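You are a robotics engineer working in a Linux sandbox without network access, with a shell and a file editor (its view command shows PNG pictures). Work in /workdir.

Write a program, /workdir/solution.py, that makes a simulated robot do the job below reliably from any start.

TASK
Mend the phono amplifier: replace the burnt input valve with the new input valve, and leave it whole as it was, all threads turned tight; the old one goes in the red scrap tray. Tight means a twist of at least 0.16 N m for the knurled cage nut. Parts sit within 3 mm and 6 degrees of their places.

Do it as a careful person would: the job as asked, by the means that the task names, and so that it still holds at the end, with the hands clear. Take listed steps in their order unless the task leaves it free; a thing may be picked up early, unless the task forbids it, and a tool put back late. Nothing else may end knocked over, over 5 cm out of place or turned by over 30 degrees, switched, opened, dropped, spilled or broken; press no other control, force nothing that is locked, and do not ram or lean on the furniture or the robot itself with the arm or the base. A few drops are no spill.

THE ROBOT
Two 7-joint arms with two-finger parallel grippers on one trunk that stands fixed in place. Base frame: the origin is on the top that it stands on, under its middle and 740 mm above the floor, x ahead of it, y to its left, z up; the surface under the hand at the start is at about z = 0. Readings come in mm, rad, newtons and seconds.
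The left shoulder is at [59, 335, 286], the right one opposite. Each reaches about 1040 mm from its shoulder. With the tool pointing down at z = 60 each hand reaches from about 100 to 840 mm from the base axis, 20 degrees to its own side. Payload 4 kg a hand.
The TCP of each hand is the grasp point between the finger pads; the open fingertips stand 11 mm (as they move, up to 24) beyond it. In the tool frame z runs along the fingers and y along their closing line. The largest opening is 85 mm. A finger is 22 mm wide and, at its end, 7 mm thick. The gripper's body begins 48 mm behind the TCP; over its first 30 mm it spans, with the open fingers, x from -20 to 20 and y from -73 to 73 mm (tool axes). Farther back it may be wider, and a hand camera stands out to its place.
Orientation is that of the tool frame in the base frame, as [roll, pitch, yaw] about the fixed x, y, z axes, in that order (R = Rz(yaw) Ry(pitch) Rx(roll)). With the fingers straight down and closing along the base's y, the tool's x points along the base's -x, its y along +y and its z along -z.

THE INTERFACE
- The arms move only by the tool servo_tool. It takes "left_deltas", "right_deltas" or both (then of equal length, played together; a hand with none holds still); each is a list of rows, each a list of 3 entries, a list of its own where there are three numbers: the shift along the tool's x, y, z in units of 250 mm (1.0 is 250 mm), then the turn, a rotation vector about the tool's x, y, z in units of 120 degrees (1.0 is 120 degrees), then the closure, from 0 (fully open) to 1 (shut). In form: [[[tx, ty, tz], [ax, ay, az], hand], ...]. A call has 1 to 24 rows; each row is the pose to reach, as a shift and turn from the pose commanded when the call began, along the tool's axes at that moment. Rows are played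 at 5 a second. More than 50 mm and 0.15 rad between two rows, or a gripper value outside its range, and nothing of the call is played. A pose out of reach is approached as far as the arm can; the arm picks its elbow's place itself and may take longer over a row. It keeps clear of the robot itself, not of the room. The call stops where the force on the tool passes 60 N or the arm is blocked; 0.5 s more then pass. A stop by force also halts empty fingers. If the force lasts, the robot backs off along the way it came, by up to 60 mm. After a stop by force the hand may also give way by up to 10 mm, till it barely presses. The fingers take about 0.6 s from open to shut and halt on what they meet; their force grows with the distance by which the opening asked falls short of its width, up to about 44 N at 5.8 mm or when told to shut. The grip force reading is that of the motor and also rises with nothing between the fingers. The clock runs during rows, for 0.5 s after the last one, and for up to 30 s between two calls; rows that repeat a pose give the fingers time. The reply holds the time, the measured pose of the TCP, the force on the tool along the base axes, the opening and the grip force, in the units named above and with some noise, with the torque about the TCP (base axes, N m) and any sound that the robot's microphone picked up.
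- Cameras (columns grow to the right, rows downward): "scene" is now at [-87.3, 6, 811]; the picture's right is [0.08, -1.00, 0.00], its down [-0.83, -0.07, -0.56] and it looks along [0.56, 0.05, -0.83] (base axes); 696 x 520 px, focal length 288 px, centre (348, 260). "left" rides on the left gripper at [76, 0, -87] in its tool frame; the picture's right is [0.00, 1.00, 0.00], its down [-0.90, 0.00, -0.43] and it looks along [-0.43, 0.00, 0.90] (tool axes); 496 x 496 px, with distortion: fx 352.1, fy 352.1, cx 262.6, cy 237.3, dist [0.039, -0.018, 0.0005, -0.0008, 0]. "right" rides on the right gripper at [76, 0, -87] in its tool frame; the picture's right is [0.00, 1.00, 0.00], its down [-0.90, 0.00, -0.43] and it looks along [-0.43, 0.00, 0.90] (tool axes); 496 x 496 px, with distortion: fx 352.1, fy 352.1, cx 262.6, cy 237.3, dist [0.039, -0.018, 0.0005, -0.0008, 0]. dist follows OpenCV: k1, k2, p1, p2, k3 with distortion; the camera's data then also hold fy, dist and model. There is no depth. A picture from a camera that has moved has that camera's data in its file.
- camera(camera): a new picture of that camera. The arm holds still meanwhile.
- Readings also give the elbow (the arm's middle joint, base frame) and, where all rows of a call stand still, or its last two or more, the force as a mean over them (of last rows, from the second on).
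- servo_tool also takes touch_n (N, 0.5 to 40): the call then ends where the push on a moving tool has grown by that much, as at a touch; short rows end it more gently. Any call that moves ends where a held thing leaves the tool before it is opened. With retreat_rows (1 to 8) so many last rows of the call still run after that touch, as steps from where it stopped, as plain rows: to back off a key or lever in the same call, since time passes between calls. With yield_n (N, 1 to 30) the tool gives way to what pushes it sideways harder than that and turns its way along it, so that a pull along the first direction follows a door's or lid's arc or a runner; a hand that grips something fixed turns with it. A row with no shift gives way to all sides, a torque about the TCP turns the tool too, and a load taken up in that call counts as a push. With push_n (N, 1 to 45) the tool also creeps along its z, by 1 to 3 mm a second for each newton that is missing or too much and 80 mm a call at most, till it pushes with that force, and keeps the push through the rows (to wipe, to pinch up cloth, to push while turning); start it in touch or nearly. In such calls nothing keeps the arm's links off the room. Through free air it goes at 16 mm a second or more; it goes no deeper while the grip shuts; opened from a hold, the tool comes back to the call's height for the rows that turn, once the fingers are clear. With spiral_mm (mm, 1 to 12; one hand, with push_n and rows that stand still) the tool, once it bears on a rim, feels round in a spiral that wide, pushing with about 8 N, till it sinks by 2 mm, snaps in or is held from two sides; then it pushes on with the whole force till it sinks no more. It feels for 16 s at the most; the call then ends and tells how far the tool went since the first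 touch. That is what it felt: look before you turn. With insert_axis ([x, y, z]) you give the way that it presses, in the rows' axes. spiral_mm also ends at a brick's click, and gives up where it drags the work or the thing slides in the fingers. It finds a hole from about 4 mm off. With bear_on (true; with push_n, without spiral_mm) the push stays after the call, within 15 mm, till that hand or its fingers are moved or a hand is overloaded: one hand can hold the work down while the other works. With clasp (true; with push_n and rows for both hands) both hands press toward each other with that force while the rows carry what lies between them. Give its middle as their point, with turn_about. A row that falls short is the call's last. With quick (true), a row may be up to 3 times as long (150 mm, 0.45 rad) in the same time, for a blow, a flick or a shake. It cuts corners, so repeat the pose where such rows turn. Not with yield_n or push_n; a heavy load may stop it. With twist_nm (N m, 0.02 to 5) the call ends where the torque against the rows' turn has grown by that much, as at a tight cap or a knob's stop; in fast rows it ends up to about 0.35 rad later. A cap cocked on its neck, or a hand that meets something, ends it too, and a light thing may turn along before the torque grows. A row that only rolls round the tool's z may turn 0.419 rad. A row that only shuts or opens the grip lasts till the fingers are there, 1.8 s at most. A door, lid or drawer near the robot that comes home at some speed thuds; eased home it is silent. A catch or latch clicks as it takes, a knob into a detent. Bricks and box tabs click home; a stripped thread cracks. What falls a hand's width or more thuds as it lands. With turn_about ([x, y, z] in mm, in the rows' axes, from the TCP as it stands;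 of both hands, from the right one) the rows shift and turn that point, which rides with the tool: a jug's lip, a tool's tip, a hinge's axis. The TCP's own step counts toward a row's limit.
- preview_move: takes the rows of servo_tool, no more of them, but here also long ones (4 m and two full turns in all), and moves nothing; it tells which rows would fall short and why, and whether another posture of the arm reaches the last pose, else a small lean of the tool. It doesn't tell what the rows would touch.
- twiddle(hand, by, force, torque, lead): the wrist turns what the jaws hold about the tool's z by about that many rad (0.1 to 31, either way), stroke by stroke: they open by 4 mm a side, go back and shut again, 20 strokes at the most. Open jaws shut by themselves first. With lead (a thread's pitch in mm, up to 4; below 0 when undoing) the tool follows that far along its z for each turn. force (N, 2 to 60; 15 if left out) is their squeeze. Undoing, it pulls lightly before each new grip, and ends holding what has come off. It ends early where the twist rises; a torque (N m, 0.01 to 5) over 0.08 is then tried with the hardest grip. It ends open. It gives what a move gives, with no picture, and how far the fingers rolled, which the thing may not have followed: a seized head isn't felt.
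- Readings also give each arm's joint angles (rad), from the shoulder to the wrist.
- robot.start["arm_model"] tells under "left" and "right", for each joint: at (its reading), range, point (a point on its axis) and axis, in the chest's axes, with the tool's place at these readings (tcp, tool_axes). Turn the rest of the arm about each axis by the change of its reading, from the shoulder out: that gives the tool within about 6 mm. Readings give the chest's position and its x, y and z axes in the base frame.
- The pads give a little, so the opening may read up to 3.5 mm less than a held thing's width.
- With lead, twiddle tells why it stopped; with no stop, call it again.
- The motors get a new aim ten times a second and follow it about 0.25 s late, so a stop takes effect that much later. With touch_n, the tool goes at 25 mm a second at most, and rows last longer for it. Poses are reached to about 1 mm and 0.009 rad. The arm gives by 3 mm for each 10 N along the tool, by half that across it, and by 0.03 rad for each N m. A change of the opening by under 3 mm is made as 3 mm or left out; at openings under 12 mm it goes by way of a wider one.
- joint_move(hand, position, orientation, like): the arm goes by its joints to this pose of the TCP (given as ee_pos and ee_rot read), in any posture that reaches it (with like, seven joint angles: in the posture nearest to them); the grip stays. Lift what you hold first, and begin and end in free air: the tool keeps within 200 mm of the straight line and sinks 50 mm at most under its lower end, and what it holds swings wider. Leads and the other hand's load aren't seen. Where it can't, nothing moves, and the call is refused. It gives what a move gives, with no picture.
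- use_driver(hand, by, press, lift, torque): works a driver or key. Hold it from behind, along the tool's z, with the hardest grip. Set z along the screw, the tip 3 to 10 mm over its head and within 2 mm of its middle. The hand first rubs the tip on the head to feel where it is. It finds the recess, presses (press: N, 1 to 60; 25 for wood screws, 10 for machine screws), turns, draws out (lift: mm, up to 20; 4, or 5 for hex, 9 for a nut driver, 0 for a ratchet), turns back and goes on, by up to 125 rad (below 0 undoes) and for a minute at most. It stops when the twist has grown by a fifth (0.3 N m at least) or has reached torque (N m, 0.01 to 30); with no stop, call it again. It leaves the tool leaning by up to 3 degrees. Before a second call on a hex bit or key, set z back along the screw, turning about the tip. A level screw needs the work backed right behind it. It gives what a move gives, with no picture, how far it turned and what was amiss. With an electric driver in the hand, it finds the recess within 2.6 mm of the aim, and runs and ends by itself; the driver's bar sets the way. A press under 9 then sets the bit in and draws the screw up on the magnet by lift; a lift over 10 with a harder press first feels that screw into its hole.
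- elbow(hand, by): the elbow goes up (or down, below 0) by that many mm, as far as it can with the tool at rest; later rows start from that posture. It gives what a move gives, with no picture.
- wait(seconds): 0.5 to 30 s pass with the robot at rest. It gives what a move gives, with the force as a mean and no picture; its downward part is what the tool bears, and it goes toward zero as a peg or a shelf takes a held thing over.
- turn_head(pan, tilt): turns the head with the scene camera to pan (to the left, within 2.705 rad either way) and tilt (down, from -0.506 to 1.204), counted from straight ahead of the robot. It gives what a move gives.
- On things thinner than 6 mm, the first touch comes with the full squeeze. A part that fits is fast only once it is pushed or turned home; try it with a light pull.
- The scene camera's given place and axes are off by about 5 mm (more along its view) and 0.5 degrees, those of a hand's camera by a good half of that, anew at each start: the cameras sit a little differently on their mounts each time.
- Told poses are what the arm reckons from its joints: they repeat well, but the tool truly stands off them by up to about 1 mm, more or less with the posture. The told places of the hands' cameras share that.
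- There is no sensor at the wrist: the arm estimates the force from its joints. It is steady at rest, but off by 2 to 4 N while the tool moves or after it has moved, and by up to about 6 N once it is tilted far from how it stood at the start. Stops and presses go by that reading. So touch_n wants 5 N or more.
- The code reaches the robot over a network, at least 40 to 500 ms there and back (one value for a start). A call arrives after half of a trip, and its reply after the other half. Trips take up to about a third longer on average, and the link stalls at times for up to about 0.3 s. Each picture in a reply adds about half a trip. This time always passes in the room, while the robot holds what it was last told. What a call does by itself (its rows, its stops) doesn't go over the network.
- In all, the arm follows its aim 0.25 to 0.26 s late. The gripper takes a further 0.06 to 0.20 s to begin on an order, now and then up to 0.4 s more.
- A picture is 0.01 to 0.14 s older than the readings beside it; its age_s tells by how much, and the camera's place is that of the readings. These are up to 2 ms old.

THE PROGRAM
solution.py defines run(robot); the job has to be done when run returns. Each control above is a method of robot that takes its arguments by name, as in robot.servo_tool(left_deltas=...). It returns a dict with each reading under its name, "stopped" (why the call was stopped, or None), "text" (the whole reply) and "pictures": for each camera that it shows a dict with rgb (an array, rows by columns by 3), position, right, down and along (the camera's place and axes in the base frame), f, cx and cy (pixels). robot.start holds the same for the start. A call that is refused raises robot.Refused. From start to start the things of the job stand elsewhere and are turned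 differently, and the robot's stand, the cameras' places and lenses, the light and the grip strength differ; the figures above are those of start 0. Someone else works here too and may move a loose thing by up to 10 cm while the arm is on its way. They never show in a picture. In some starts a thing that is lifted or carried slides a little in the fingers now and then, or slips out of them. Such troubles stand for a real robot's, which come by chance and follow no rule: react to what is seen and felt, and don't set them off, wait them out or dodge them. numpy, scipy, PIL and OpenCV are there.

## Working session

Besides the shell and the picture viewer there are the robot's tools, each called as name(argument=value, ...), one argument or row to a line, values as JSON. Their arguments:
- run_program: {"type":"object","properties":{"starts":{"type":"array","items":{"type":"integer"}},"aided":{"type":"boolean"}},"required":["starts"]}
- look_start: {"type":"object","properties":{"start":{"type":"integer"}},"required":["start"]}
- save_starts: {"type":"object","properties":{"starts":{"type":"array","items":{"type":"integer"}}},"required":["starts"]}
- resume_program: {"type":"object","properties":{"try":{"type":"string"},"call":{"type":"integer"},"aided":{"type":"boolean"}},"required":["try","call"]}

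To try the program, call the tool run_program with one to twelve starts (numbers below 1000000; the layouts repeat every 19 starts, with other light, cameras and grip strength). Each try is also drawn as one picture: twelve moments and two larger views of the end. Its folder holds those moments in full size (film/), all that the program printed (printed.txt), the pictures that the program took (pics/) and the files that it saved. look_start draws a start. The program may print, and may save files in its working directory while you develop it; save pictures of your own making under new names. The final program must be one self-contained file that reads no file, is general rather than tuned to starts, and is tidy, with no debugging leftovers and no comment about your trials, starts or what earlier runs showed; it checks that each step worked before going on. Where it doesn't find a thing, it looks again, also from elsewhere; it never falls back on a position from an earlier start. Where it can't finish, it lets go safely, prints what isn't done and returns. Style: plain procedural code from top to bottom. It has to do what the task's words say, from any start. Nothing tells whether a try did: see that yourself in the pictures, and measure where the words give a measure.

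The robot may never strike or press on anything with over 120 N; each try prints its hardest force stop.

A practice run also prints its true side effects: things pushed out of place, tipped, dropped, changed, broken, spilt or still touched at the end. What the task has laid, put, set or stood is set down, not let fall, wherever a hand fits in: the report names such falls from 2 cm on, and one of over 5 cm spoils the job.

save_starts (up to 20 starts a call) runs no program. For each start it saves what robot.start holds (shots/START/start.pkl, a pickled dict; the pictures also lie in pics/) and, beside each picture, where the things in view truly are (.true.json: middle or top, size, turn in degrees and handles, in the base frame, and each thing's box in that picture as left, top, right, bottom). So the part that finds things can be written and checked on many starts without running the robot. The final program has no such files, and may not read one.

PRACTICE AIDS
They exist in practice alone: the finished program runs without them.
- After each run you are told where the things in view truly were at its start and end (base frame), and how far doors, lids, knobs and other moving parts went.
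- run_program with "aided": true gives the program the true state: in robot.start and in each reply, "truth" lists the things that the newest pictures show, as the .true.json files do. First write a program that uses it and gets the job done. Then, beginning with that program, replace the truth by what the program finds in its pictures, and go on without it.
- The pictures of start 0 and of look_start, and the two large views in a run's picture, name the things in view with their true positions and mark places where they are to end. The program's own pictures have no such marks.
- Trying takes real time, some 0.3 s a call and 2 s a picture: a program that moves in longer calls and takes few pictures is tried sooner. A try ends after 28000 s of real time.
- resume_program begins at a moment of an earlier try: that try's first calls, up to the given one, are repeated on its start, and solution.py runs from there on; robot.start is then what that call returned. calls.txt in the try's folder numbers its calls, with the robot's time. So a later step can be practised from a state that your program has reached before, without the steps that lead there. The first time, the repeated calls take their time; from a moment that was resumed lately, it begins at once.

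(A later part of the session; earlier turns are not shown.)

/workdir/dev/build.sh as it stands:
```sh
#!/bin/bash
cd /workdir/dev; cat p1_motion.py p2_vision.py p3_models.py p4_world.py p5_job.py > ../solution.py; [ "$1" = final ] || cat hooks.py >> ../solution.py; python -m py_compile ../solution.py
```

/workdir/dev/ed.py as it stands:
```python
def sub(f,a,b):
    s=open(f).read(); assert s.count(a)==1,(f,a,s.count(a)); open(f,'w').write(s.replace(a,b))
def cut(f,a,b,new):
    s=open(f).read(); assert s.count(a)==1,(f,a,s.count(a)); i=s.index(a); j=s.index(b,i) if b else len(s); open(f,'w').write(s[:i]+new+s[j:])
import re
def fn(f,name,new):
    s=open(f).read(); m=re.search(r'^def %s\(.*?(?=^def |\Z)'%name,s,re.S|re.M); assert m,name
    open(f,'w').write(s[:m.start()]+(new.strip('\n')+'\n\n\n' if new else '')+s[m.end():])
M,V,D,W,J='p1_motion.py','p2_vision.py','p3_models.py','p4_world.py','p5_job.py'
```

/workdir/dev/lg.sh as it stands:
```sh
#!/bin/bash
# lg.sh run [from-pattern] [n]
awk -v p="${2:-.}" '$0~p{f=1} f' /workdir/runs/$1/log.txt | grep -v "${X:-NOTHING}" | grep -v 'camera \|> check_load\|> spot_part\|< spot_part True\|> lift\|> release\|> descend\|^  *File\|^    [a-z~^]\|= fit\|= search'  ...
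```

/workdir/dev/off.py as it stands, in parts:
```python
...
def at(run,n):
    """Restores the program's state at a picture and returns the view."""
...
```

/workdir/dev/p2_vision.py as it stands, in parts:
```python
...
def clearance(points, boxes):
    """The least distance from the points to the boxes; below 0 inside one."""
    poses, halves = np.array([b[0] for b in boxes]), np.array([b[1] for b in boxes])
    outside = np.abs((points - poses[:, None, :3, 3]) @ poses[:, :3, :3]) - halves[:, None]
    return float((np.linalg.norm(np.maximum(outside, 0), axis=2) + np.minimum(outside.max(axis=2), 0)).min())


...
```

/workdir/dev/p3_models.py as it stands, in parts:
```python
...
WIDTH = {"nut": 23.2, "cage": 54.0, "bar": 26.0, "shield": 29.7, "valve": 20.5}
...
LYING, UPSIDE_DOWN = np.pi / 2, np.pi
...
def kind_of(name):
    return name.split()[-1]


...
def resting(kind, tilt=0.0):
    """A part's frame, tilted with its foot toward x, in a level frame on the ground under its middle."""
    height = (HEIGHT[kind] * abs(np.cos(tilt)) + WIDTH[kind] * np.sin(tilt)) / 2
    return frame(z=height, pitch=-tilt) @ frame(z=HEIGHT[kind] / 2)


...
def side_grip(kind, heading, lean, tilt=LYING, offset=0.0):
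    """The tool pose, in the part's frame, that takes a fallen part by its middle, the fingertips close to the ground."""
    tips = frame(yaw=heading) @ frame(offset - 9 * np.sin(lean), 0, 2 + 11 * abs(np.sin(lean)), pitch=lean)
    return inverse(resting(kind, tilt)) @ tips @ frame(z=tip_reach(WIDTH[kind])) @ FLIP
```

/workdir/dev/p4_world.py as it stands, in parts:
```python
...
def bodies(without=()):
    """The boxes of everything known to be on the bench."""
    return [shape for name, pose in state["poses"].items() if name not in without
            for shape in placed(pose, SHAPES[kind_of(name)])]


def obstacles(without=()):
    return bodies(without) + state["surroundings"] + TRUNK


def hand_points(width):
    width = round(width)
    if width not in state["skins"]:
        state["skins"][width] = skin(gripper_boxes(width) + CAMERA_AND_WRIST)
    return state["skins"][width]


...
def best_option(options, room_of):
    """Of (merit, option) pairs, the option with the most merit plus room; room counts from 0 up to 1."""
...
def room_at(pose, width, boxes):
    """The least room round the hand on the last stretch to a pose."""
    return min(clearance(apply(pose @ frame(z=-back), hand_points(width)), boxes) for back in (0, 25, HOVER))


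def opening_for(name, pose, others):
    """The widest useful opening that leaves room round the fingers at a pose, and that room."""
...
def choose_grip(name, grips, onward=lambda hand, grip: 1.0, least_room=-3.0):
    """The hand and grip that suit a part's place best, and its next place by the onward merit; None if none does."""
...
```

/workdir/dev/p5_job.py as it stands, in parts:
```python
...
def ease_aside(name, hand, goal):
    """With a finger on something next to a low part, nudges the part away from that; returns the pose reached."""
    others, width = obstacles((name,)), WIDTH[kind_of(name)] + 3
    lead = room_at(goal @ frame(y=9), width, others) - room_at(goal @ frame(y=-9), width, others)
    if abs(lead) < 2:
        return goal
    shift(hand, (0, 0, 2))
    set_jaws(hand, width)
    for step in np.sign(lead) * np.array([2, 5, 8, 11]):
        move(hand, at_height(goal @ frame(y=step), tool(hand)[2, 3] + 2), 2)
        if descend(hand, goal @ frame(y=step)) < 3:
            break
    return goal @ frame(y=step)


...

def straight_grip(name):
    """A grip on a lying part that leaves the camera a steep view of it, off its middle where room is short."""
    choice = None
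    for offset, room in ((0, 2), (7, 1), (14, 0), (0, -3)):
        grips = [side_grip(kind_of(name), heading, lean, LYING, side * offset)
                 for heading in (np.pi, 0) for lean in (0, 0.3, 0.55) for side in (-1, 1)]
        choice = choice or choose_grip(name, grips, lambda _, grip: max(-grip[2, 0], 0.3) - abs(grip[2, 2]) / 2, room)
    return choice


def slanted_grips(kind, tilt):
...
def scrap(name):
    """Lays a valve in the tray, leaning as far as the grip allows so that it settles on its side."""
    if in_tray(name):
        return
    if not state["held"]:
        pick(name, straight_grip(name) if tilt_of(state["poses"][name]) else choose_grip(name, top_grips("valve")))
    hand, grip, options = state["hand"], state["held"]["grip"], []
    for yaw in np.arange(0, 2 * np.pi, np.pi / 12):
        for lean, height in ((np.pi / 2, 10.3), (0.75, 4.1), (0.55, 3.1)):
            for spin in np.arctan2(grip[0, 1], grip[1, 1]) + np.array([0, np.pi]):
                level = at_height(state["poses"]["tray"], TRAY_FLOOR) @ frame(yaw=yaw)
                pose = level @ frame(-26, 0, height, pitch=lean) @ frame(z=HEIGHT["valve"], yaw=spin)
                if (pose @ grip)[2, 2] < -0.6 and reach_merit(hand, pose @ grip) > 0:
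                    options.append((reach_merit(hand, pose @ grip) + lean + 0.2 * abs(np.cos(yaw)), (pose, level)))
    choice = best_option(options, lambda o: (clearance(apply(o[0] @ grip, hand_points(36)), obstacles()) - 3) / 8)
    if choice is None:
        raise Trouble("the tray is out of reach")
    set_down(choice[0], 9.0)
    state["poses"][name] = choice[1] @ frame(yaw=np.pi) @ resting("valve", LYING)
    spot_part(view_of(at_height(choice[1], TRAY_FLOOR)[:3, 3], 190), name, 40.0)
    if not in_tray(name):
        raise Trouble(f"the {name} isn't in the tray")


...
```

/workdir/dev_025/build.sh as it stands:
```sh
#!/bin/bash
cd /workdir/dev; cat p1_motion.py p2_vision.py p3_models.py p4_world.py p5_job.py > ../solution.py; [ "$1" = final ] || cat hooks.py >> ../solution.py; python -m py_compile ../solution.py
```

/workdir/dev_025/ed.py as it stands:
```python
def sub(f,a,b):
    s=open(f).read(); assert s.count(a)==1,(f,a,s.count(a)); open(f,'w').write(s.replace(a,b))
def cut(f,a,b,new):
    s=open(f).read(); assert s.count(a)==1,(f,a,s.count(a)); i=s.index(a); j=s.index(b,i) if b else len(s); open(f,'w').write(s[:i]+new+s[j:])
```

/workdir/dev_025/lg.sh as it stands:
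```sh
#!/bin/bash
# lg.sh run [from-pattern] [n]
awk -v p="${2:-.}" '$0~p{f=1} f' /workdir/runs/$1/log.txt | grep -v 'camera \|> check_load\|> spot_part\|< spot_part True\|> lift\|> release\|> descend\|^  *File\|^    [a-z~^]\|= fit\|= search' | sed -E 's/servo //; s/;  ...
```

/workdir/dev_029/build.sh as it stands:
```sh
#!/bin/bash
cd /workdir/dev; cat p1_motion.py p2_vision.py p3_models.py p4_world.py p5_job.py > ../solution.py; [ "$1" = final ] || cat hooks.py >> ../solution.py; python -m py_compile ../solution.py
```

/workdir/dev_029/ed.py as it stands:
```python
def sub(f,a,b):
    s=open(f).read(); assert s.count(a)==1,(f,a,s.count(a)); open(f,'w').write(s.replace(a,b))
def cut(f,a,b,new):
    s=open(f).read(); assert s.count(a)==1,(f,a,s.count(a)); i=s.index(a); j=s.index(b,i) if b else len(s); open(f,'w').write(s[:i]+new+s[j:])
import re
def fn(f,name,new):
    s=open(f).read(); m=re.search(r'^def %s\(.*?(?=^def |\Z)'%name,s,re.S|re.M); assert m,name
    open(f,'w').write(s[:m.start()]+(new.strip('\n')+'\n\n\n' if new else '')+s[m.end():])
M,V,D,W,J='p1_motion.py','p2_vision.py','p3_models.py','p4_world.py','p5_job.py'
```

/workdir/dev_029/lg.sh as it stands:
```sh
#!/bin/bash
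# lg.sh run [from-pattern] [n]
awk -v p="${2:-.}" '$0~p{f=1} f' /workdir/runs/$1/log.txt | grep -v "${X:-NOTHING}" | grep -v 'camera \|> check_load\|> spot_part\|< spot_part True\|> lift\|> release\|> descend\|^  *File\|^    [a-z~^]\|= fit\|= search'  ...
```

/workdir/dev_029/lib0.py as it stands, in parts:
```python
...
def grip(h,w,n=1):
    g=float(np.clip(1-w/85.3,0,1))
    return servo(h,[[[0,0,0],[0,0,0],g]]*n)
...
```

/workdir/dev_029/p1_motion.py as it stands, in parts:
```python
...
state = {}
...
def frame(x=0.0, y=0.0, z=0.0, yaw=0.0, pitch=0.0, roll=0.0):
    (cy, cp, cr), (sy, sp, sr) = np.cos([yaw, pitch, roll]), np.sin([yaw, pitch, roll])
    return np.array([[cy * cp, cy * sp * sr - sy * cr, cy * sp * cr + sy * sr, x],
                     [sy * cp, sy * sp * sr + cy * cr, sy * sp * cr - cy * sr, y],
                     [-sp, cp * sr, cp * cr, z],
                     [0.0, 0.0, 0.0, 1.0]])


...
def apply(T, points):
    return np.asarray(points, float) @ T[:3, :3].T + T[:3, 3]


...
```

run_program(
  starts=[40,43,46,48,51,55,52,53],
  aided=true,
)

```text
start 40: the program ran to its end; ended at 1426 s after 634 calls; force stops 0; side effects: none; picture: runs/031_start40/film.png
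truly, at the start (base frame, mm): phono amplifier chassis middle [301.0, -133.0, 74.0], turned 8.0 degrees; valve retainer bar middle [304.0, -155.0, 119.0], turned 8.0 degrees; valve cage middle [304.0, -155.0, 93.0], turned 8.0 degrees; output valve middle [354.0, -148.0, 87.0], turned 8.0 degrees; new input valve middle [501.0, -75.0, 21.0], turned 173.0 degrees; knurled cage nut middle [217.0, -168.0, 134.0], turned 8.0 degrees; knurled cage nut middle [391.0, -142.0, 134.0], turned 8.0 degrees; red scrap tray top [611.0, 173.0, 15.0], turned 46.0 degrees; beige work board middle [440.0, -23.0, 10.0], turned 46.0 degrees; scrap tray middle [611.0, 173.0, 25.0], turned 46.0 degrees
truly, at the end (base frame, mm): phono amplifier chassis middle [300.0, -133.0, 74.0], turned 8.0 degrees; valve retainer bar middle [303.0, -155.0, 119.0], turned 8.0 degrees; valve cage middle [303.0, -155.0, 93.0], turned 8.0 degrees; output valve middle [353.0, -148.0, 87.0], turned 8.0 degrees; valve shield middle [254.0, -162.0, 85.0], turned 6.0 degrees; knurled cage nut middle [216.0, -167.0, 134.0], turned -96.0 degrees; knurled cage nut middle [391.0, -142.0, 134.0], turned -26.0 degrees; burnt input valve middle [611.0, 185.0, 25.0], turned 131.0 degrees; red scrap tray top [611.0, 173.0, 15.0], turned 46.0 degrees; postal scale middle [113.0, 792.0, 139.0], turned 135.0 degrees; cd mailer middle [14.0, 580.0, 138.0], turned 135.0 degrees; postal scale on button middle [146.0, 882.0, 153.0], slid to -0.0 (shut 0.0, open 3.0)
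truly, parts that move: postal scale on button slides from 0 (shut) to 3 (open) mm: -0 at the start, -0 to -0 on the way, -0 at the end
Trying again: the new valve has left the fingers
Trying again: the first nut has left the fingers
Trying again: the burnt valve has left the fingers
Trying again: the cage has left the fingers
Trying again: the second nut has left the fingers
The job is done.

start 43: the program ran to its end; ended at 1139 s after 523 calls; force stops 0; side effects: none; picture: runs/031_start43/film.png
truly, at the start (base frame, mm): phono amplifier chassis middle [305.0, -158.0, 74.0], turned 37.0 degrees; valve retainer bar middle [318.0, -176.0, 119.0], turned 37.0 degrees; valve cage middle [318.0, -176.0, 93.0], turned 37.0 degrees; output valve middle [318.0, -176.0, 87.0], turned 37.0 degrees; output valve middle [358.0, -145.0, 87.0], turned 37.0 degrees; new input valve middle [428.0, 42.0, 21.0], turned 120.0 degrees; valve shield middle [278.0, -206.0, 85.0], turned 37.0 degrees; knurled cage nut middle [248.0, -229.0, 134.0], turned 37.0 degrees; knurled cage nut middle [388.0, -122.0, 134.0], turned 37.0 degrees; red scrap tray top [590.0, 164.0, 15.0], turned 44.0 degrees; scrap tray middle [590.0, 164.0, 25.0], turned 44.0 degrees; beige work board middle [414.0, -28.0, 10.0], turned 44.0 degrees; phono amplifier leaflet middle [236.0, 253.0, 133.0], turned 45.0 degrees
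truly, at the end (base frame, mm): phono amplifier chassis middle [305.0, -158.0, 74.0], turned 37.0 degrees; valve retainer bar middle [403.0, 98.0, 17.0], turned 44.0 degrees; valve cage middle [448.0, -34.0, 46.0], turned 134.0 degrees; output valve middle [318.0, -176.0, 87.0], turned 37.0 degrees; output valve middle [358.0, -145.0, 87.0], turned 37.0 degrees; new input valve middle [293.0, 10.0, 37.0], turned 162.0 degrees; valve shield middle [223.0, -39.0, 43.0], turned 44.0 degrees; knurled cage nut middle [505.0, 22.0, 17.0], turned -136.0 degrees; knurled cage nut middle [545.0, -19.0, 17.0], turned 32.0 degrees; burnt input valve middle [495.0, 88.0, 21.0], turned -166.0 degrees; red scrap tray top [590.0, 164.0, 15.0], turned 44.0 degrees; postal scale middle [113.0, 792.0, 139.0], turned 135.0 degrees; cd mailer middle [14.0, 580.0, 138.0], turned 135.0 degrees
Trying again: the new valve has left the fingers
Trying again: the new valve isn't where it was
Trying again: the shield has left the fingers
Trying again: the burnt valve has left the fingers
Trying again: the tray is out of reach
Trying again: the tray is out of reach
Trying again: the tray is out of reach
Trying again: the tray is out of reach
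Trying again: the tray is out of reach
Trying again: the tray is out of reach
Trying again: the tray is out of reach
Not done: scrap the burnt valve, fit the new valve, fit the shield, fit the bar, fit the cage, fit the second nut, fit the first nut

start 46: the program ran to its end; ended at 529 s after 297 calls; force stops 0; side effects: none; picture: runs/031_start46/film.png
truly, at the start (base frame, mm): phono amplifier chassis middle [294.0, -135.0, 74.0], turned 69.0 degrees; valve retainer bar middle [315.0, -143.0, 119.0], turned 69.0 degrees; valve cage middle [315.0, -143.0, 93.0], turned 69.0 degrees; output valve middle [315.0, -143.0, 87.0], turned 69.0 degrees; output valve middle [333.0, -96.0, 87.0], turned 69.0 degrees; new input valve middle [656.0, 142.0, 21.0], turned 137.0 degrees; valve shield middle [297.0, -189.0, 85.0], turned 69.0 degrees; knurled cage nut middle [283.0, -225.0, 134.0], turned 69.0 degrees; knurled cage nut middle [346.0, -61.0, 134.0], turned 69.0 degrees; burnt input valve middle [297.0, -189.0, 81.0], turned 69.0 degrees; red scrap tray top [602.0, 186.0, 15.0], turned 46.0 degrees; phono amplifier leaflet middle [236.0, 219.0, 133.0], turned 48.0 degrees; beige work board middle [433.0, -12.0, 10.0], turned 46.0 degrees; scrap tray middle [602.0, 186.0, 25.0], turned 46.0 degrees
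truly, at the end (base frame, mm): phono amplifier chassis middle [294.0, -135.0, 74.0], turned 69.0 degrees; valve cage middle [315.0, -143.0, 93.0], turned 69.0 degrees; output valve middle [315.0, -143.0, 87.0], turned 69.0 degrees; output valve middle [333.0, -96.0, 87.0], turned 69.0 degrees; new input valve middle [604.0, 105.0, 21.0], turned -66.0 degrees; valve shield middle [297.0, -189.0, 85.0], turned 69.0 degrees; knurled cage nut middle [283.0, -225.0, 134.0], turned 69.0 degrees; knurled cage nut middle [346.0, -61.0, 134.0], turned 69.0 degrees; red scrap tray top [601.0, 188.0, 15.0], turned 46.0 degrees; postal scale middle [113.0, 792.0, 139.0], turned 135.0 degrees; cd mailer middle [14.0, 580.0, 138.0], turned 135.0 degrees; postal scale on button middle [147.0, 882.0, 153.0], slid to -0.0 (shut 0.0, open 3.0)
truly, parts that move: postal scale on button slides from 0 (shut) to 3 (open) mm: -0 at the start, -0 to -0 on the way, -0 at the end
Trying again: the new valve has left the fingers
Trying again: the fingers didn't get round the new valve
Trying again: the fingers didn't get round the new valve
Trying again: the fingers didn't get round the new valve
Trying again: the fingers didn't get round the new valve
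Trying again: the fingers didn't get round the new valve
Trying again: the fingers didn't get round the new valve
Trying again: the fingers didn't get round the new valve
Not done: stand up the new valve, undo the first nut, undo the second nut, put aside the cage, put aside the bar, put aside the shield, clear away the first nut, clear away the second nut, scrap the burnt valve, fit the new valve, fit the shield, fit the bar, fit the cage, fit the second nut, fit the first nut

start 48: the program ran to its end; ended at 1398 s after 709 calls; force stops 0; side effects: none; picture: runs/031_start48/film.png
truly, at the start (base frame, mm): phono amplifier chassis middle [424.0, -26.0, 74.0], turned 156.0 degrees; valve retainer bar middle [433.0, -6.0, 119.0], turned 156.0 degrees; valve cage middle [433.0, -6.0, 93.0], turned 156.0 degrees; output valve middle [432.0, -6.0, 87.0], turned 156.0 degrees; output valve middle [387.0, 15.0, 87.0], turned 156.0 degrees; new input valve middle [356.0, 216.0, 21.0], turned 156.0 degrees; valve shield middle [478.0, -26.0, 85.0], turned 156.0 degrees; knurled cage nut middle [513.0, -41.0, 134.0], turned 156.0 degrees; knurled cage nut middle [352.0, 30.0, 134.0], turned 156.0 degrees; red scrap tray top [164.0, 179.0, 15.0], turned 136.0 degrees; phono amplifier leaflet middle [224.0, -252.0, 133.0], turned 135.0 degrees; beige work board middle [363.0, 10.0, 10.0], turned 136.0 degrees; scrap tray middle [164.0, 179.0, 25.0], turned 136.0 degrees
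truly, at the end (base frame, mm): phono amplifier chassis middle [423.0, -25.0, 74.0], turned 157.0 degrees; valve retainer bar middle [432.0, -4.0, 119.0], turned 157.0 degrees; valve cage middle [432.0, -4.0, 93.0], turned 157.0 degrees; knurled cage nut middle [513.0, -38.0, 134.0], turned 107.0 degrees; knurled cage nut middle [350.0, 30.0, 134.0], turned 77.0 degrees; burnt input valve middle [151.0, 184.0, 25.0], turned 108.0 degrees; red scrap tray top [165.0, 179.0, 15.0], turned 136.0 degrees; band t-shirt middle [537.0, -534.0, 39.0], its own corners (two of the hem, then the upper outer ends) [[511.0, -597.0, 1.0], [513.0, -528.0, 1.0], [618.0, -475.0, 1.0], [580.0, -549.0, 1.0]], the middle of its top edge [564.0, -535.0, 73.0], 15% lying open
Trying again: the new valve has left the fingers
Trying again: the shield has left the fingers
Trying again: the shield has left the fingers
Trying again: the cage has left the fingers
Trying again: the cage has left the fingers
Trying again: the second nut has left the fingers
The job is done.

start 51: the program ran to its end; ended at 788 s after 393 calls; force stops 0; side effects: none; picture: runs/031_start51/film.png
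truly, at the start (base frame, mm): phono amplifier chassis middle [381.0, -66.0, 74.0], turned 112.0 degrees; valve retainer bar middle [401.0, -58.0, 119.0], turned 112.0 degrees; valve cage middle [401.0, -58.0, 93.0], turned 112.0 degrees; output valve middle [401.0, -58.0, 87.0], turned 112.0 degrees; output valve middle [383.0, -11.0, 87.0], turned 112.0 degrees; new input valve middle [236.0, 103.0, 21.0], turned -4.0 degrees; valve shield middle [420.0, -104.0, 85.0], turned 112.0 degrees; knurled cage nut middle [434.0, -139.0, 134.0], turned 112.0 degrees; knurled cage nut middle [369.0, 24.0, 134.0], turned 112.0 degrees; burnt input valve middle [420.0, -104.0, 81.0], turned 112.0 degrees; red scrap tray top [166.0, 180.0, 15.0], turned 135.0 degrees; phono amplifier leaflet middle [183.0, -216.0, 133.0], turned 137.0 degrees; beige work board middle [361.0, 7.0, 10.0], turned 135.0 degrees; scrap tray middle [166.0, 180.0, 25.0], turned 135.0 degrees
truly, at the end (base frame, mm): phono amplifier chassis middle [380.0, -66.0, 74.0], turned 112.0 degrees; valve retainer bar middle [464.0, 81.0, 17.0], turned 135.0 degrees; valve cage middle [257.0, 71.0, 46.0], turned -150.0 degrees; output valve middle [401.0, -58.0, 87.0], turned 112.0 degrees; output valve middle [382.0, -11.0, 87.0], turned 112.0 degrees; new input valve middle [367.0, 180.0, 37.0], turned -117.0 degrees; valve shield middle [519.0, -92.0, 43.0], turned 135.0 degrees; knurled cage nut middle [491.0, -5.0, 17.0], turned 110.0 degrees; knurled cage nut middle [242.0, -55.0, 17.0], turned 87.0 degrees; burnt input valve middle [383.0, -87.0, 63.0], turned 64.0 degrees; red scrap tray top [166.0, 180.0, 15.0], turned 135.0 degrees; band t-shirt middle [537.0, -534.0, 39.0], its own corners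 (two of the hem, then the upper outer ends) [[511.0, -597.0, 1.0], [513.0, -528.0, 1.0], [618.0, -475.0, 1.0], [580.0, -549.0, 1.0]], the middle of its top edge [564.0, -535.0, 73.0], 15% lying open
Trying again: the burnt valve has left the fingers
Trying again: no hand can get at the burnt valve
Trying again: no hand can get at the burnt valve
Trying again: no hand can get at the burnt valve
Trying again: no hand can get at the burnt valve
Trying again: no hand can get at the burnt valve
Trying again: no hand can get at the burnt valve
Trying again: no hand can get at the burnt valve
Not done: scrap the burnt valve, fit the new valve, fit the shield, fit the bar, fit the cage, fit the second nut, fit the first nut

start 55: the program ran to its end; ended at 2184 s after 1080 calls; force stops 0; side effects: none; picture: runs/031_start55/film.png
truly, at the start (base frame, mm): phono amplifier chassis middle [461.0, -64.0, 74.0], turned 55.0 degrees; valve retainer bar middle [479.0, -76.0, 119.0], turned 55.0 degrees; valve cage middle [479.0, -76.0, 93.0], turned 55.0 degrees; output valve middle [479.0, -76.0, 87.0], turned 55.0 degrees; output valve middle [507.0, -35.0, 87.0], turned 55.0 degrees; new input valve middle [629.0, 89.0, 21.0], turned 89.0 degrees; valve shield middle [451.0, -117.0, 85.0], turned 55.0 degrees; knurled cage nut middle [429.0, -148.0, 134.0], turned 55.0 degrees; knurled cage nut middle [529.0, -4.0, 134.0], turned 55.0 degrees; red scrap tray top [596.0, 172.0, 15.0], turned 47.0 degrees; phono amplifier leaflet middle [229.0, 243.0, 133.0], turned 42.0 degrees; beige work board middle [429.0, -27.0, 10.0], turned 47.0 degrees
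truly, at the end (base frame, mm): phono amplifier chassis middle [461.0, -64.0, 74.0], turned 56.0 degrees; valve retainer bar middle [479.0, -76.0, 119.0], turned 55.0 degrees; valve cage middle [331.0, -2.0, 46.0], turned 46.0 degrees; output valve middle [479.0, -76.0, 87.0], turned 56.0 degrees; output valve middle [508.0, -35.0, 87.0], turned 56.0 degrees; new input valve middle [328.0, -318.0, 37.0], turned -146.0 degrees; valve shield middle [451.0, -118.0, 85.0], turned 56.0 degrees; knurled cage nut middle [494.0, 103.0, 17.0], turned -39.0 degrees; knurled cage nut middle [471.0, 180.0, 17.0], turned -101.0 degrees; red scrap tray top [596.0, 172.0, 15.0], turned 47.0 degrees; postal scale middle [113.0, 792.0, 139.0], turned 135.0 degrees; cd mailer middle [14.0, 580.0, 138.0], turned 135.0 degrees
Trying again: the new valve has left the fingers
Trying again: the cage has left the fingers
Trying again: the cage isn't to be seen
Trying again: the cage isn't to be seen
Trying again: the cage isn't to be seen
Trying again: the cage isn't to be seen
Trying again: the cage isn't to be seen
Trying again: the cage isn't to be seen
Trying again: the cage isn't to be seen
Not done: put aside the cage, put aside the bar, put aside the shield, clear away the first nut, clear away the second nut, scrap the burnt valve, fit the new valve, fit the shield, fit the bar, fit the cage, fit the second nut, fit the first nut

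start 52: the program ran to its end; ended at 1675 s after 891 calls; force stops 0; side effects: none; picture: runs/031_start52/film.png
truly, at the start (base frame, mm): phono amplifier chassis middle [343.0, -121.0, 74.0], turned 8.0 degrees; valve retainer bar middle [346.0, -143.0, 119.0], turned 8.0 degrees; valve cage middle [346.0, -143.0, 93.0], turned 8.0 degrees; output valve middle [346.0, -143.0, 87.0], turned 8.0 degrees; output valve middle [396.0, -136.0, 87.0], turned 8.0 degrees; new input valve middle [604.0, -96.0, 10.0], turned 128.0 degrees; valve shield middle [297.0, -150.0, 85.0], turned 8.0 degrees; knurled cage nut middle [259.0, -155.0, 134.0], turned 8.0 degrees; knurled cage nut middle [433.0, -131.0, 134.0], turned 8.0 degrees; burnt input valve middle [297.0, -150.0, 81.0], turned 8.0 degrees; red scrap tray top [601.0, 177.0, 15.0], turned 45.0 degrees; phono amplifier leaflet middle [293.0, 271.0, 133.0], turned 39.0 degrees; beige work board middle [427.0, -17.0, 10.0], turned 45.0 degrees
truly, at the end (base frame, mm): phono amplifier chassis middle [344.0, -122.0, 74.0], turned 8.0 degrees; valve retainer bar middle [346.0, -144.0, 119.0], turned 8.0 degrees; valve cage middle [359.0, -76.0, 104.0], turned -3.0 degrees; output valve middle [347.0, -144.0, 87.0], turned 8.0 degrees; output valve middle [396.0, -137.0, 87.0], turned 8.0 degrees; new input valve middle [559.0, -61.0, 37.0], turned -112.0 degrees; valve shield middle [297.0, -150.0, 85.0], turned 8.0 degrees; knurled cage nut middle [443.0, 139.0, 17.0], turned -67.0 degrees; knurled cage nut middle [588.0, -33.0, 17.0], turned -66.0 degrees; red scrap tray top [601.0, 177.0, 15.0], turned 45.0 degrees; postal scale middle [113.0, 792.0, 139.0], turned 135.0 degrees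; cd mailer middle [14.0, 580.0, 138.0], turned 135.0 degrees
Trying again: the cage has left the fingers
Trying again: the cage isn't to be seen
Trying again: the cage isn't to be seen
Trying again: the cage isn't to be seen
Trying again: the cage isn't to be seen
Trying again: the cage isn't to be seen
Trying again: the cage isn't to be seen
Trying again: the cage isn't to be seen
Not done: put aside the cage, put aside the bar, put aside the shield, clear away the first nut, clear away the second nut, scrap the burnt valve, fit the new valve, fit the shield, fit the bar, fit the cage, fit the second nut, fit the first nut

start 53: the program ran to its end; ended at 830 s after 471 calls; force stops 0; side effects: ph old was dropped, not set down; picture: runs/031_start53/film.png
truly, at the start (base frame, mm): phono amplifier chassis middle [395.0, -80.0, 74.0], turned 12.0 degrees; valve retainer bar middle [400.0, -102.0, 119.0], turned 12.0 degrees; valve cage middle [400.0, -102.0, 93.0], turned 12.0 degrees; output valve middle [399.0, -102.0, 87.0], turned 12.0 degrees; output valve middle [448.0, -91.0, 87.0], turned 12.0 degrees; new input valve middle [657.0, -44.0, 10.0], turned 159.0 degrees; valve shield middle [350.0, -112.0, 85.0], turned 12.0 degrees; knurled cage nut middle [313.0, -119.0, 134.0], turned 12.0 degrees; knurled cage nut middle [485.0, -84.0, 134.0], turned 12.0 degrees; red scrap tray top [594.0, 179.0, 15.0], turned 46.0 degrees; phono amplifier leaflet middle [285.0, 278.0, 133.0], turned 41.0 degrees; beige work board middle [425.0, -20.0, 10.0], turned 46.0 degrees; scrap tray middle [594.0, 179.0, 25.0], turned 46.0 degrees
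truly, at the end (base frame, mm): phono amplifier chassis middle [395.0, -81.0, 74.0], turned 12.0 degrees; valve retainer bar middle [344.0, 57.0, 17.0], turned 31.0 degrees; valve cage middle [519.0, 58.0, 46.0], turned 122.0 degrees; output valve middle [399.0, -102.0, 87.0], turned 12.0 degrees; output valve middle [448.0, -92.0, 87.0], turned 12.0 degrees; new input valve middle [436.0, -192.0, 37.0], turned 21.0 degrees; valve shield middle [221.0, -72.0, 43.0], turned 46.0 degrees; knurled cage nut middle [416.0, 155.0, 17.0], turned -147.0 degrees; knurled cage nut middle [483.0, 202.0, 17.0], turned -104.0 degrees; burnt input valve middle [436.0, -52.0, 63.0], turned 56.0 degrees; red scrap tray top [594.0, 179.0, 15.0], turned 46.0 degrees; postal scale middle [113.0, 792.0, 139.0], turned 135.0 degrees; cd mailer middle [14.0, 580.0, 138.0], turned 135.0 degrees
Trying again: the new valve has left the fingers
Trying again: the cage has left the fingers
Trying again: the burnt valve has left the fingers
Trying again: no hand can get at the burnt valve
Trying again: no hand can get at the burnt valve
Trying again: no hand can get at the burnt valve
Trying again: no hand can get at the burnt valve
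Trying again: no hand can get at the burnt valve
Trying again: no hand can get at the burnt valve
Trying again: no hand can get at the burnt valve
Not done: scrap the burnt valve, fit the new valve, fit the shield, fit the bar, fit the cage, fit the second nut, fit the first nut
```

```bash
cd /workdir/dev && for s in 43 46 51 55 52 53; do echo == $s; grep '@@ drop' ../runs/031_start$s/log.txt | tail -1 | cut -c1-150; done; X=' joint \| servo \|measure' W=170 ./lg.sh 031_start43 "@@ drop burnt" 400 | grep -v 'measure\|^ *#' | head -22;  X=' joint \|measure' W=200 ./lg.sh 031_start46 "@@ drop new" 400 | grep -v 'measure\|joint' | sed -n '8,50p' | grep -v '^ *#.*w 8'
```

```text
== 43
  @@ drop burnt valve 1 lift16 z72 t894 [([285.0, -165.0, 63.0], [-18.0, 29.0], 90, -135.0)]
== 46
  @@ drop new valve 1 f0.28 z34 t206 [([604.0, 105.0, 21.0], [335.0, -180.0], 90, -67.0)]
== 51
  @@ drop burnt valve 1 lift31 z87 t629 [([383.0, -87.0, 63.0], [-21.0, 28.0], 90, 64.0)]
== 55
  @@ drop cage 1 f0.17 z173 t649 [([331.0, -2.0, 46.0], [-22.0, 164.0], 180, 46.0)]
== 52
  @@ drop cage 1 f0.20 z176 t546 [([359.0, -76.0, 104.0], [21.0, 67.0], 33, -3.0)]
== 53
  @@ drop burnt valve 1 f0.22 z171 t676 [([436.0, -52.0, 63.0], [45.0, 42.0], 90, 56.0)]
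  @@ drop burnt valve 1 lift16 z72 t894 [([285,-165,63],[-18,29],90,-135.0)]
   !! Trouble the burnt valve has left the fingers
> recover burnt valve
> find_part burnt valve
 > survey 0.00
 = match_seated burnt valve None  
 = likely_places burnt valve ([280.6,-162.2,62.2],[-43.3,-161.4,21.2],[607.7,224.5,21.2]) cpu3.2 
 = best_match burnt valve None  q0.18
 = match_standing burnt valve None  
 = match_lying burnt valve [301.8,-183,62.9][134.5,-90,-0.1]  
< find_part [301.8,-183,62.9][134.5,-90,-0.1]
> scrap burnt valve
 = choose_grip burnt valve (left,[18.1,0,-30.5][0,-72.8,0])  
 > pick burnt valve (left,[18.1,0,-30.5][0,-72.8,0])
  > grasp burnt valve left [18.1,0,-30.5][0,-72.8,0]
    = match_lying burnt valve [301.4,-182.8,62.4][134.3,-90,0]  
    = match_lying burnt valve [301.2,-182.4,62.6][-46.9,-90,-179]  
  < grasp [17.6,0,-30.8][0,-72.8,0]
 !! Trouble the tray is out of reach
> recover burnt valve
   in hand [-24.8,0.1,-24.2][-180,-72.8,180] q0.78 n1
 > survey
 = likely_places new valve ([604.3,107,21.2],[671.6,-57,21.2],[695.1,-32.5,21.2]) cpu3.4 
 = best_match new valve None  q0.25
 = match_standing new valve None  
 = match_lying new valve [579.6,96.7,21.3][18.5,-90,0]  
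< find_part [579.6,96.7,21.3][18.5,-90,0]
> stand_up new valve
 = choose_grip new valve None  
 = choose_grip new valve None  
 = choose_grip new valve None  
 = choose_grip new valve None  
 = choose_grip new valve (left,[15.9,0,-26][-63.4,90,116.6])  
 > pick new valve (left,[15.9,0,-26][-63.4,90,116.6])
  > grasp new valve left [15.9,0,-26][-63.4,90,116.6]
   #130 t259 l 2  [604.9,104.4,92.2][-161.4,-0.4,0.1] F [0.1,-0.1,0.7] Tz -0.08 w 36.3 g 0.0 q [0,0,-0.7] el41 
   #131 t260 l 1  [604.6,104.2,91.2][-161.9,0,0.3] F [1,-0.5,0.8] Tz -0.1 w 36.3 g 0.0 q [0,0,-0.7] el41 
    = match_lying new valve [579.4,96.1,21.3][20,-90,0]  
   #133 t263 l 4 {'touch_n': 9} [604.2,104.5,61.7][-159.7,0.1,-0.2] F [0.6,0.6,1.3] Tz 0.06 w 36.6 g 0.5 q [0,0,-0.8] el38 ["stop 4 touch"]
   > ease_aside new valve left [603.8,105,37.2][-160,0,0]^
   < ease_aside [603.8,105,37.2][-160,0,0]^
    = match_lying new valve [579.3,97,21.3][18.5,-90,0]  
   !! Trouble the fingers didn't get round the new valve
> recover new valve
 #135 t265 l 1  [604.2,104.5,61.7][-159.7,0.1,-0.1] F [0.7,0.7,0.5] Tz 0.06 w 36.6 g 0.1 q [0,0,-0.8] el38 
 #136 t267 l 6  [604.3,104.5,102.1][-159.7,0.2,0] F [0.1,-1,-0.4] Tz -0.18 w 36.6 g 0.0 q [0,0,-0.8] el42 
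 > survey
> stand_up new valve
 = choose_grip new valve None  
 = choose_grip new valve None  
 = choose_grip new valve None  
 = choose_grip new valve None  
 = choose_grip new valve (left,[18.1,0,-21.5][180,-72.8,0]^)  
 > pick new valve (left,[18.1,0,-21.5][180,-72.8,0]^)
  > grasp new valve left [18.1,0,-21.5][180,-72.8,0]^
```

```bash
cd /workdir/dev && cat > /tmp/e.py <<'E'
from ed import *
sub(J,'''    choice = best_option(options, lambda o: (clearance(apply(o[0] @ grip, hand_points(36)), obstacles()) - 3) / 8)
''','''    choice = best_option(options, lambda option: clearance(apply(option[0] @ grip, hand_points(36)), obstacles()) / 11)
''')
sub(J,'''    others, width = obstacles((name,)), WIDTH[kind_of(name)] + 3
    lead = room_at(goal @ frame(y=9), width, others) - room_at(goal @ frame(y=-9), width, others)
    if abs(lead) < 2:
''','''    others, width = bodies((name,)), WIDTH[kind_of(name)] + 3
    points = hand_points(width)
    lead = sum(side * clearance(apply(goal, points[side * points[:, 1] > 0]), others) for side in (-1, 1))
    if abs(lead) < 2:
''')
fn(J,'straight_grip','''
def straight_grip(name):
    """A grip on a lying part that leaves the camera a steep view of it; off its middle or aslant where room is short."""
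    choice = None
    for offset, roll, room in ((0, 0, 2), (7, 0, 1), (14, 0, 0), (0, 0.3, 0), (7, 0.3, 0), (14, 0.3, -1), (0, 0, -3)):
        grips = [frame(yaw=side * roll) @ side_grip(kind_of(name), heading, lean, LYING, end * offset) @ frame(z=-16 * roll)
                 for heading in (np.pi, 0) for lean in (0, 0.3, 0.55) for end in (-1, 1) for side in (-1, 1)]
        choice = choice or choose_grip(name, grips, lambda _, grip: max(-grip[2, 0], 0.3) - abs(grip[2, 2]) / 2, room)
    return choice
''')
E
PYTHONPATH=. python /tmp/e.py; cat > /tmp/k9.py <<'E'
exec(open('/workdir/dev/off.py').read())
name='burnt valve'; rng=np.random.default_rng(0); import time
st=sorted(glob.glob('/workdir/runs/031_start51/st*.pkl'))[-1]; at('031_start51',int(st[-8:-4])); state['held']=None; state['shunned']=[]
A=state['poses']['amp']; print(state['hands'])
P0=state['poses'][name]; res=[]
def trial(P):
    state['poses'][name]=P; c=straight_grip(name)
    return None if c is None else round(opening_for(name,P@c[1],obstacles((name,)))[1],1)
print(trial(P0))
while len(res)<40:
    u,v=rng.uniform(-95,60),rng.uniform(-36,90); y=rng.uniform(0,360); P=A@frame(u,v,52,np.radians(y))@resting('valve',LYING)
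    ax=apply(P,[(0,0,-z) for z in (10,20,30,42)])
    if clearance(ax,bodies((name,))[:]+[])<10: continue
    res.append((round(u),round(v),round(y)%180,trial(P)))
print([r for r in res if r[3] is None]); print([r[3] for r in res])
E
time python /tmp/k9.py
```

```text
['left', 'right']
0.2
[(22, 29, 154, None), (30, 26, 176, None), (44, 37, 14, None)]
[1.4, 2.6, 2.3, 1.6, 2.7, 0.6, 0.5, 0.2, None, 2.8, 0.3, 2.0, 3.3, 2.2, 0.1, 3.2, 1.3, 3.1, 2.5, None, 2.3, 3.3, 2.6, 3.1, 2.2, 2.4, 2.6, 2.3, None, 3.3, 2.4, 2.6, 3.3, 1.1, 1.2, 2.9, 1.3, 2.2, 3.3, -0.2]
real	0m59.954s
user	1m0.035s
sys	0m0.060s
```

```bash
cd /workdir/dev && ./build.sh
```

```text
(no output)
```

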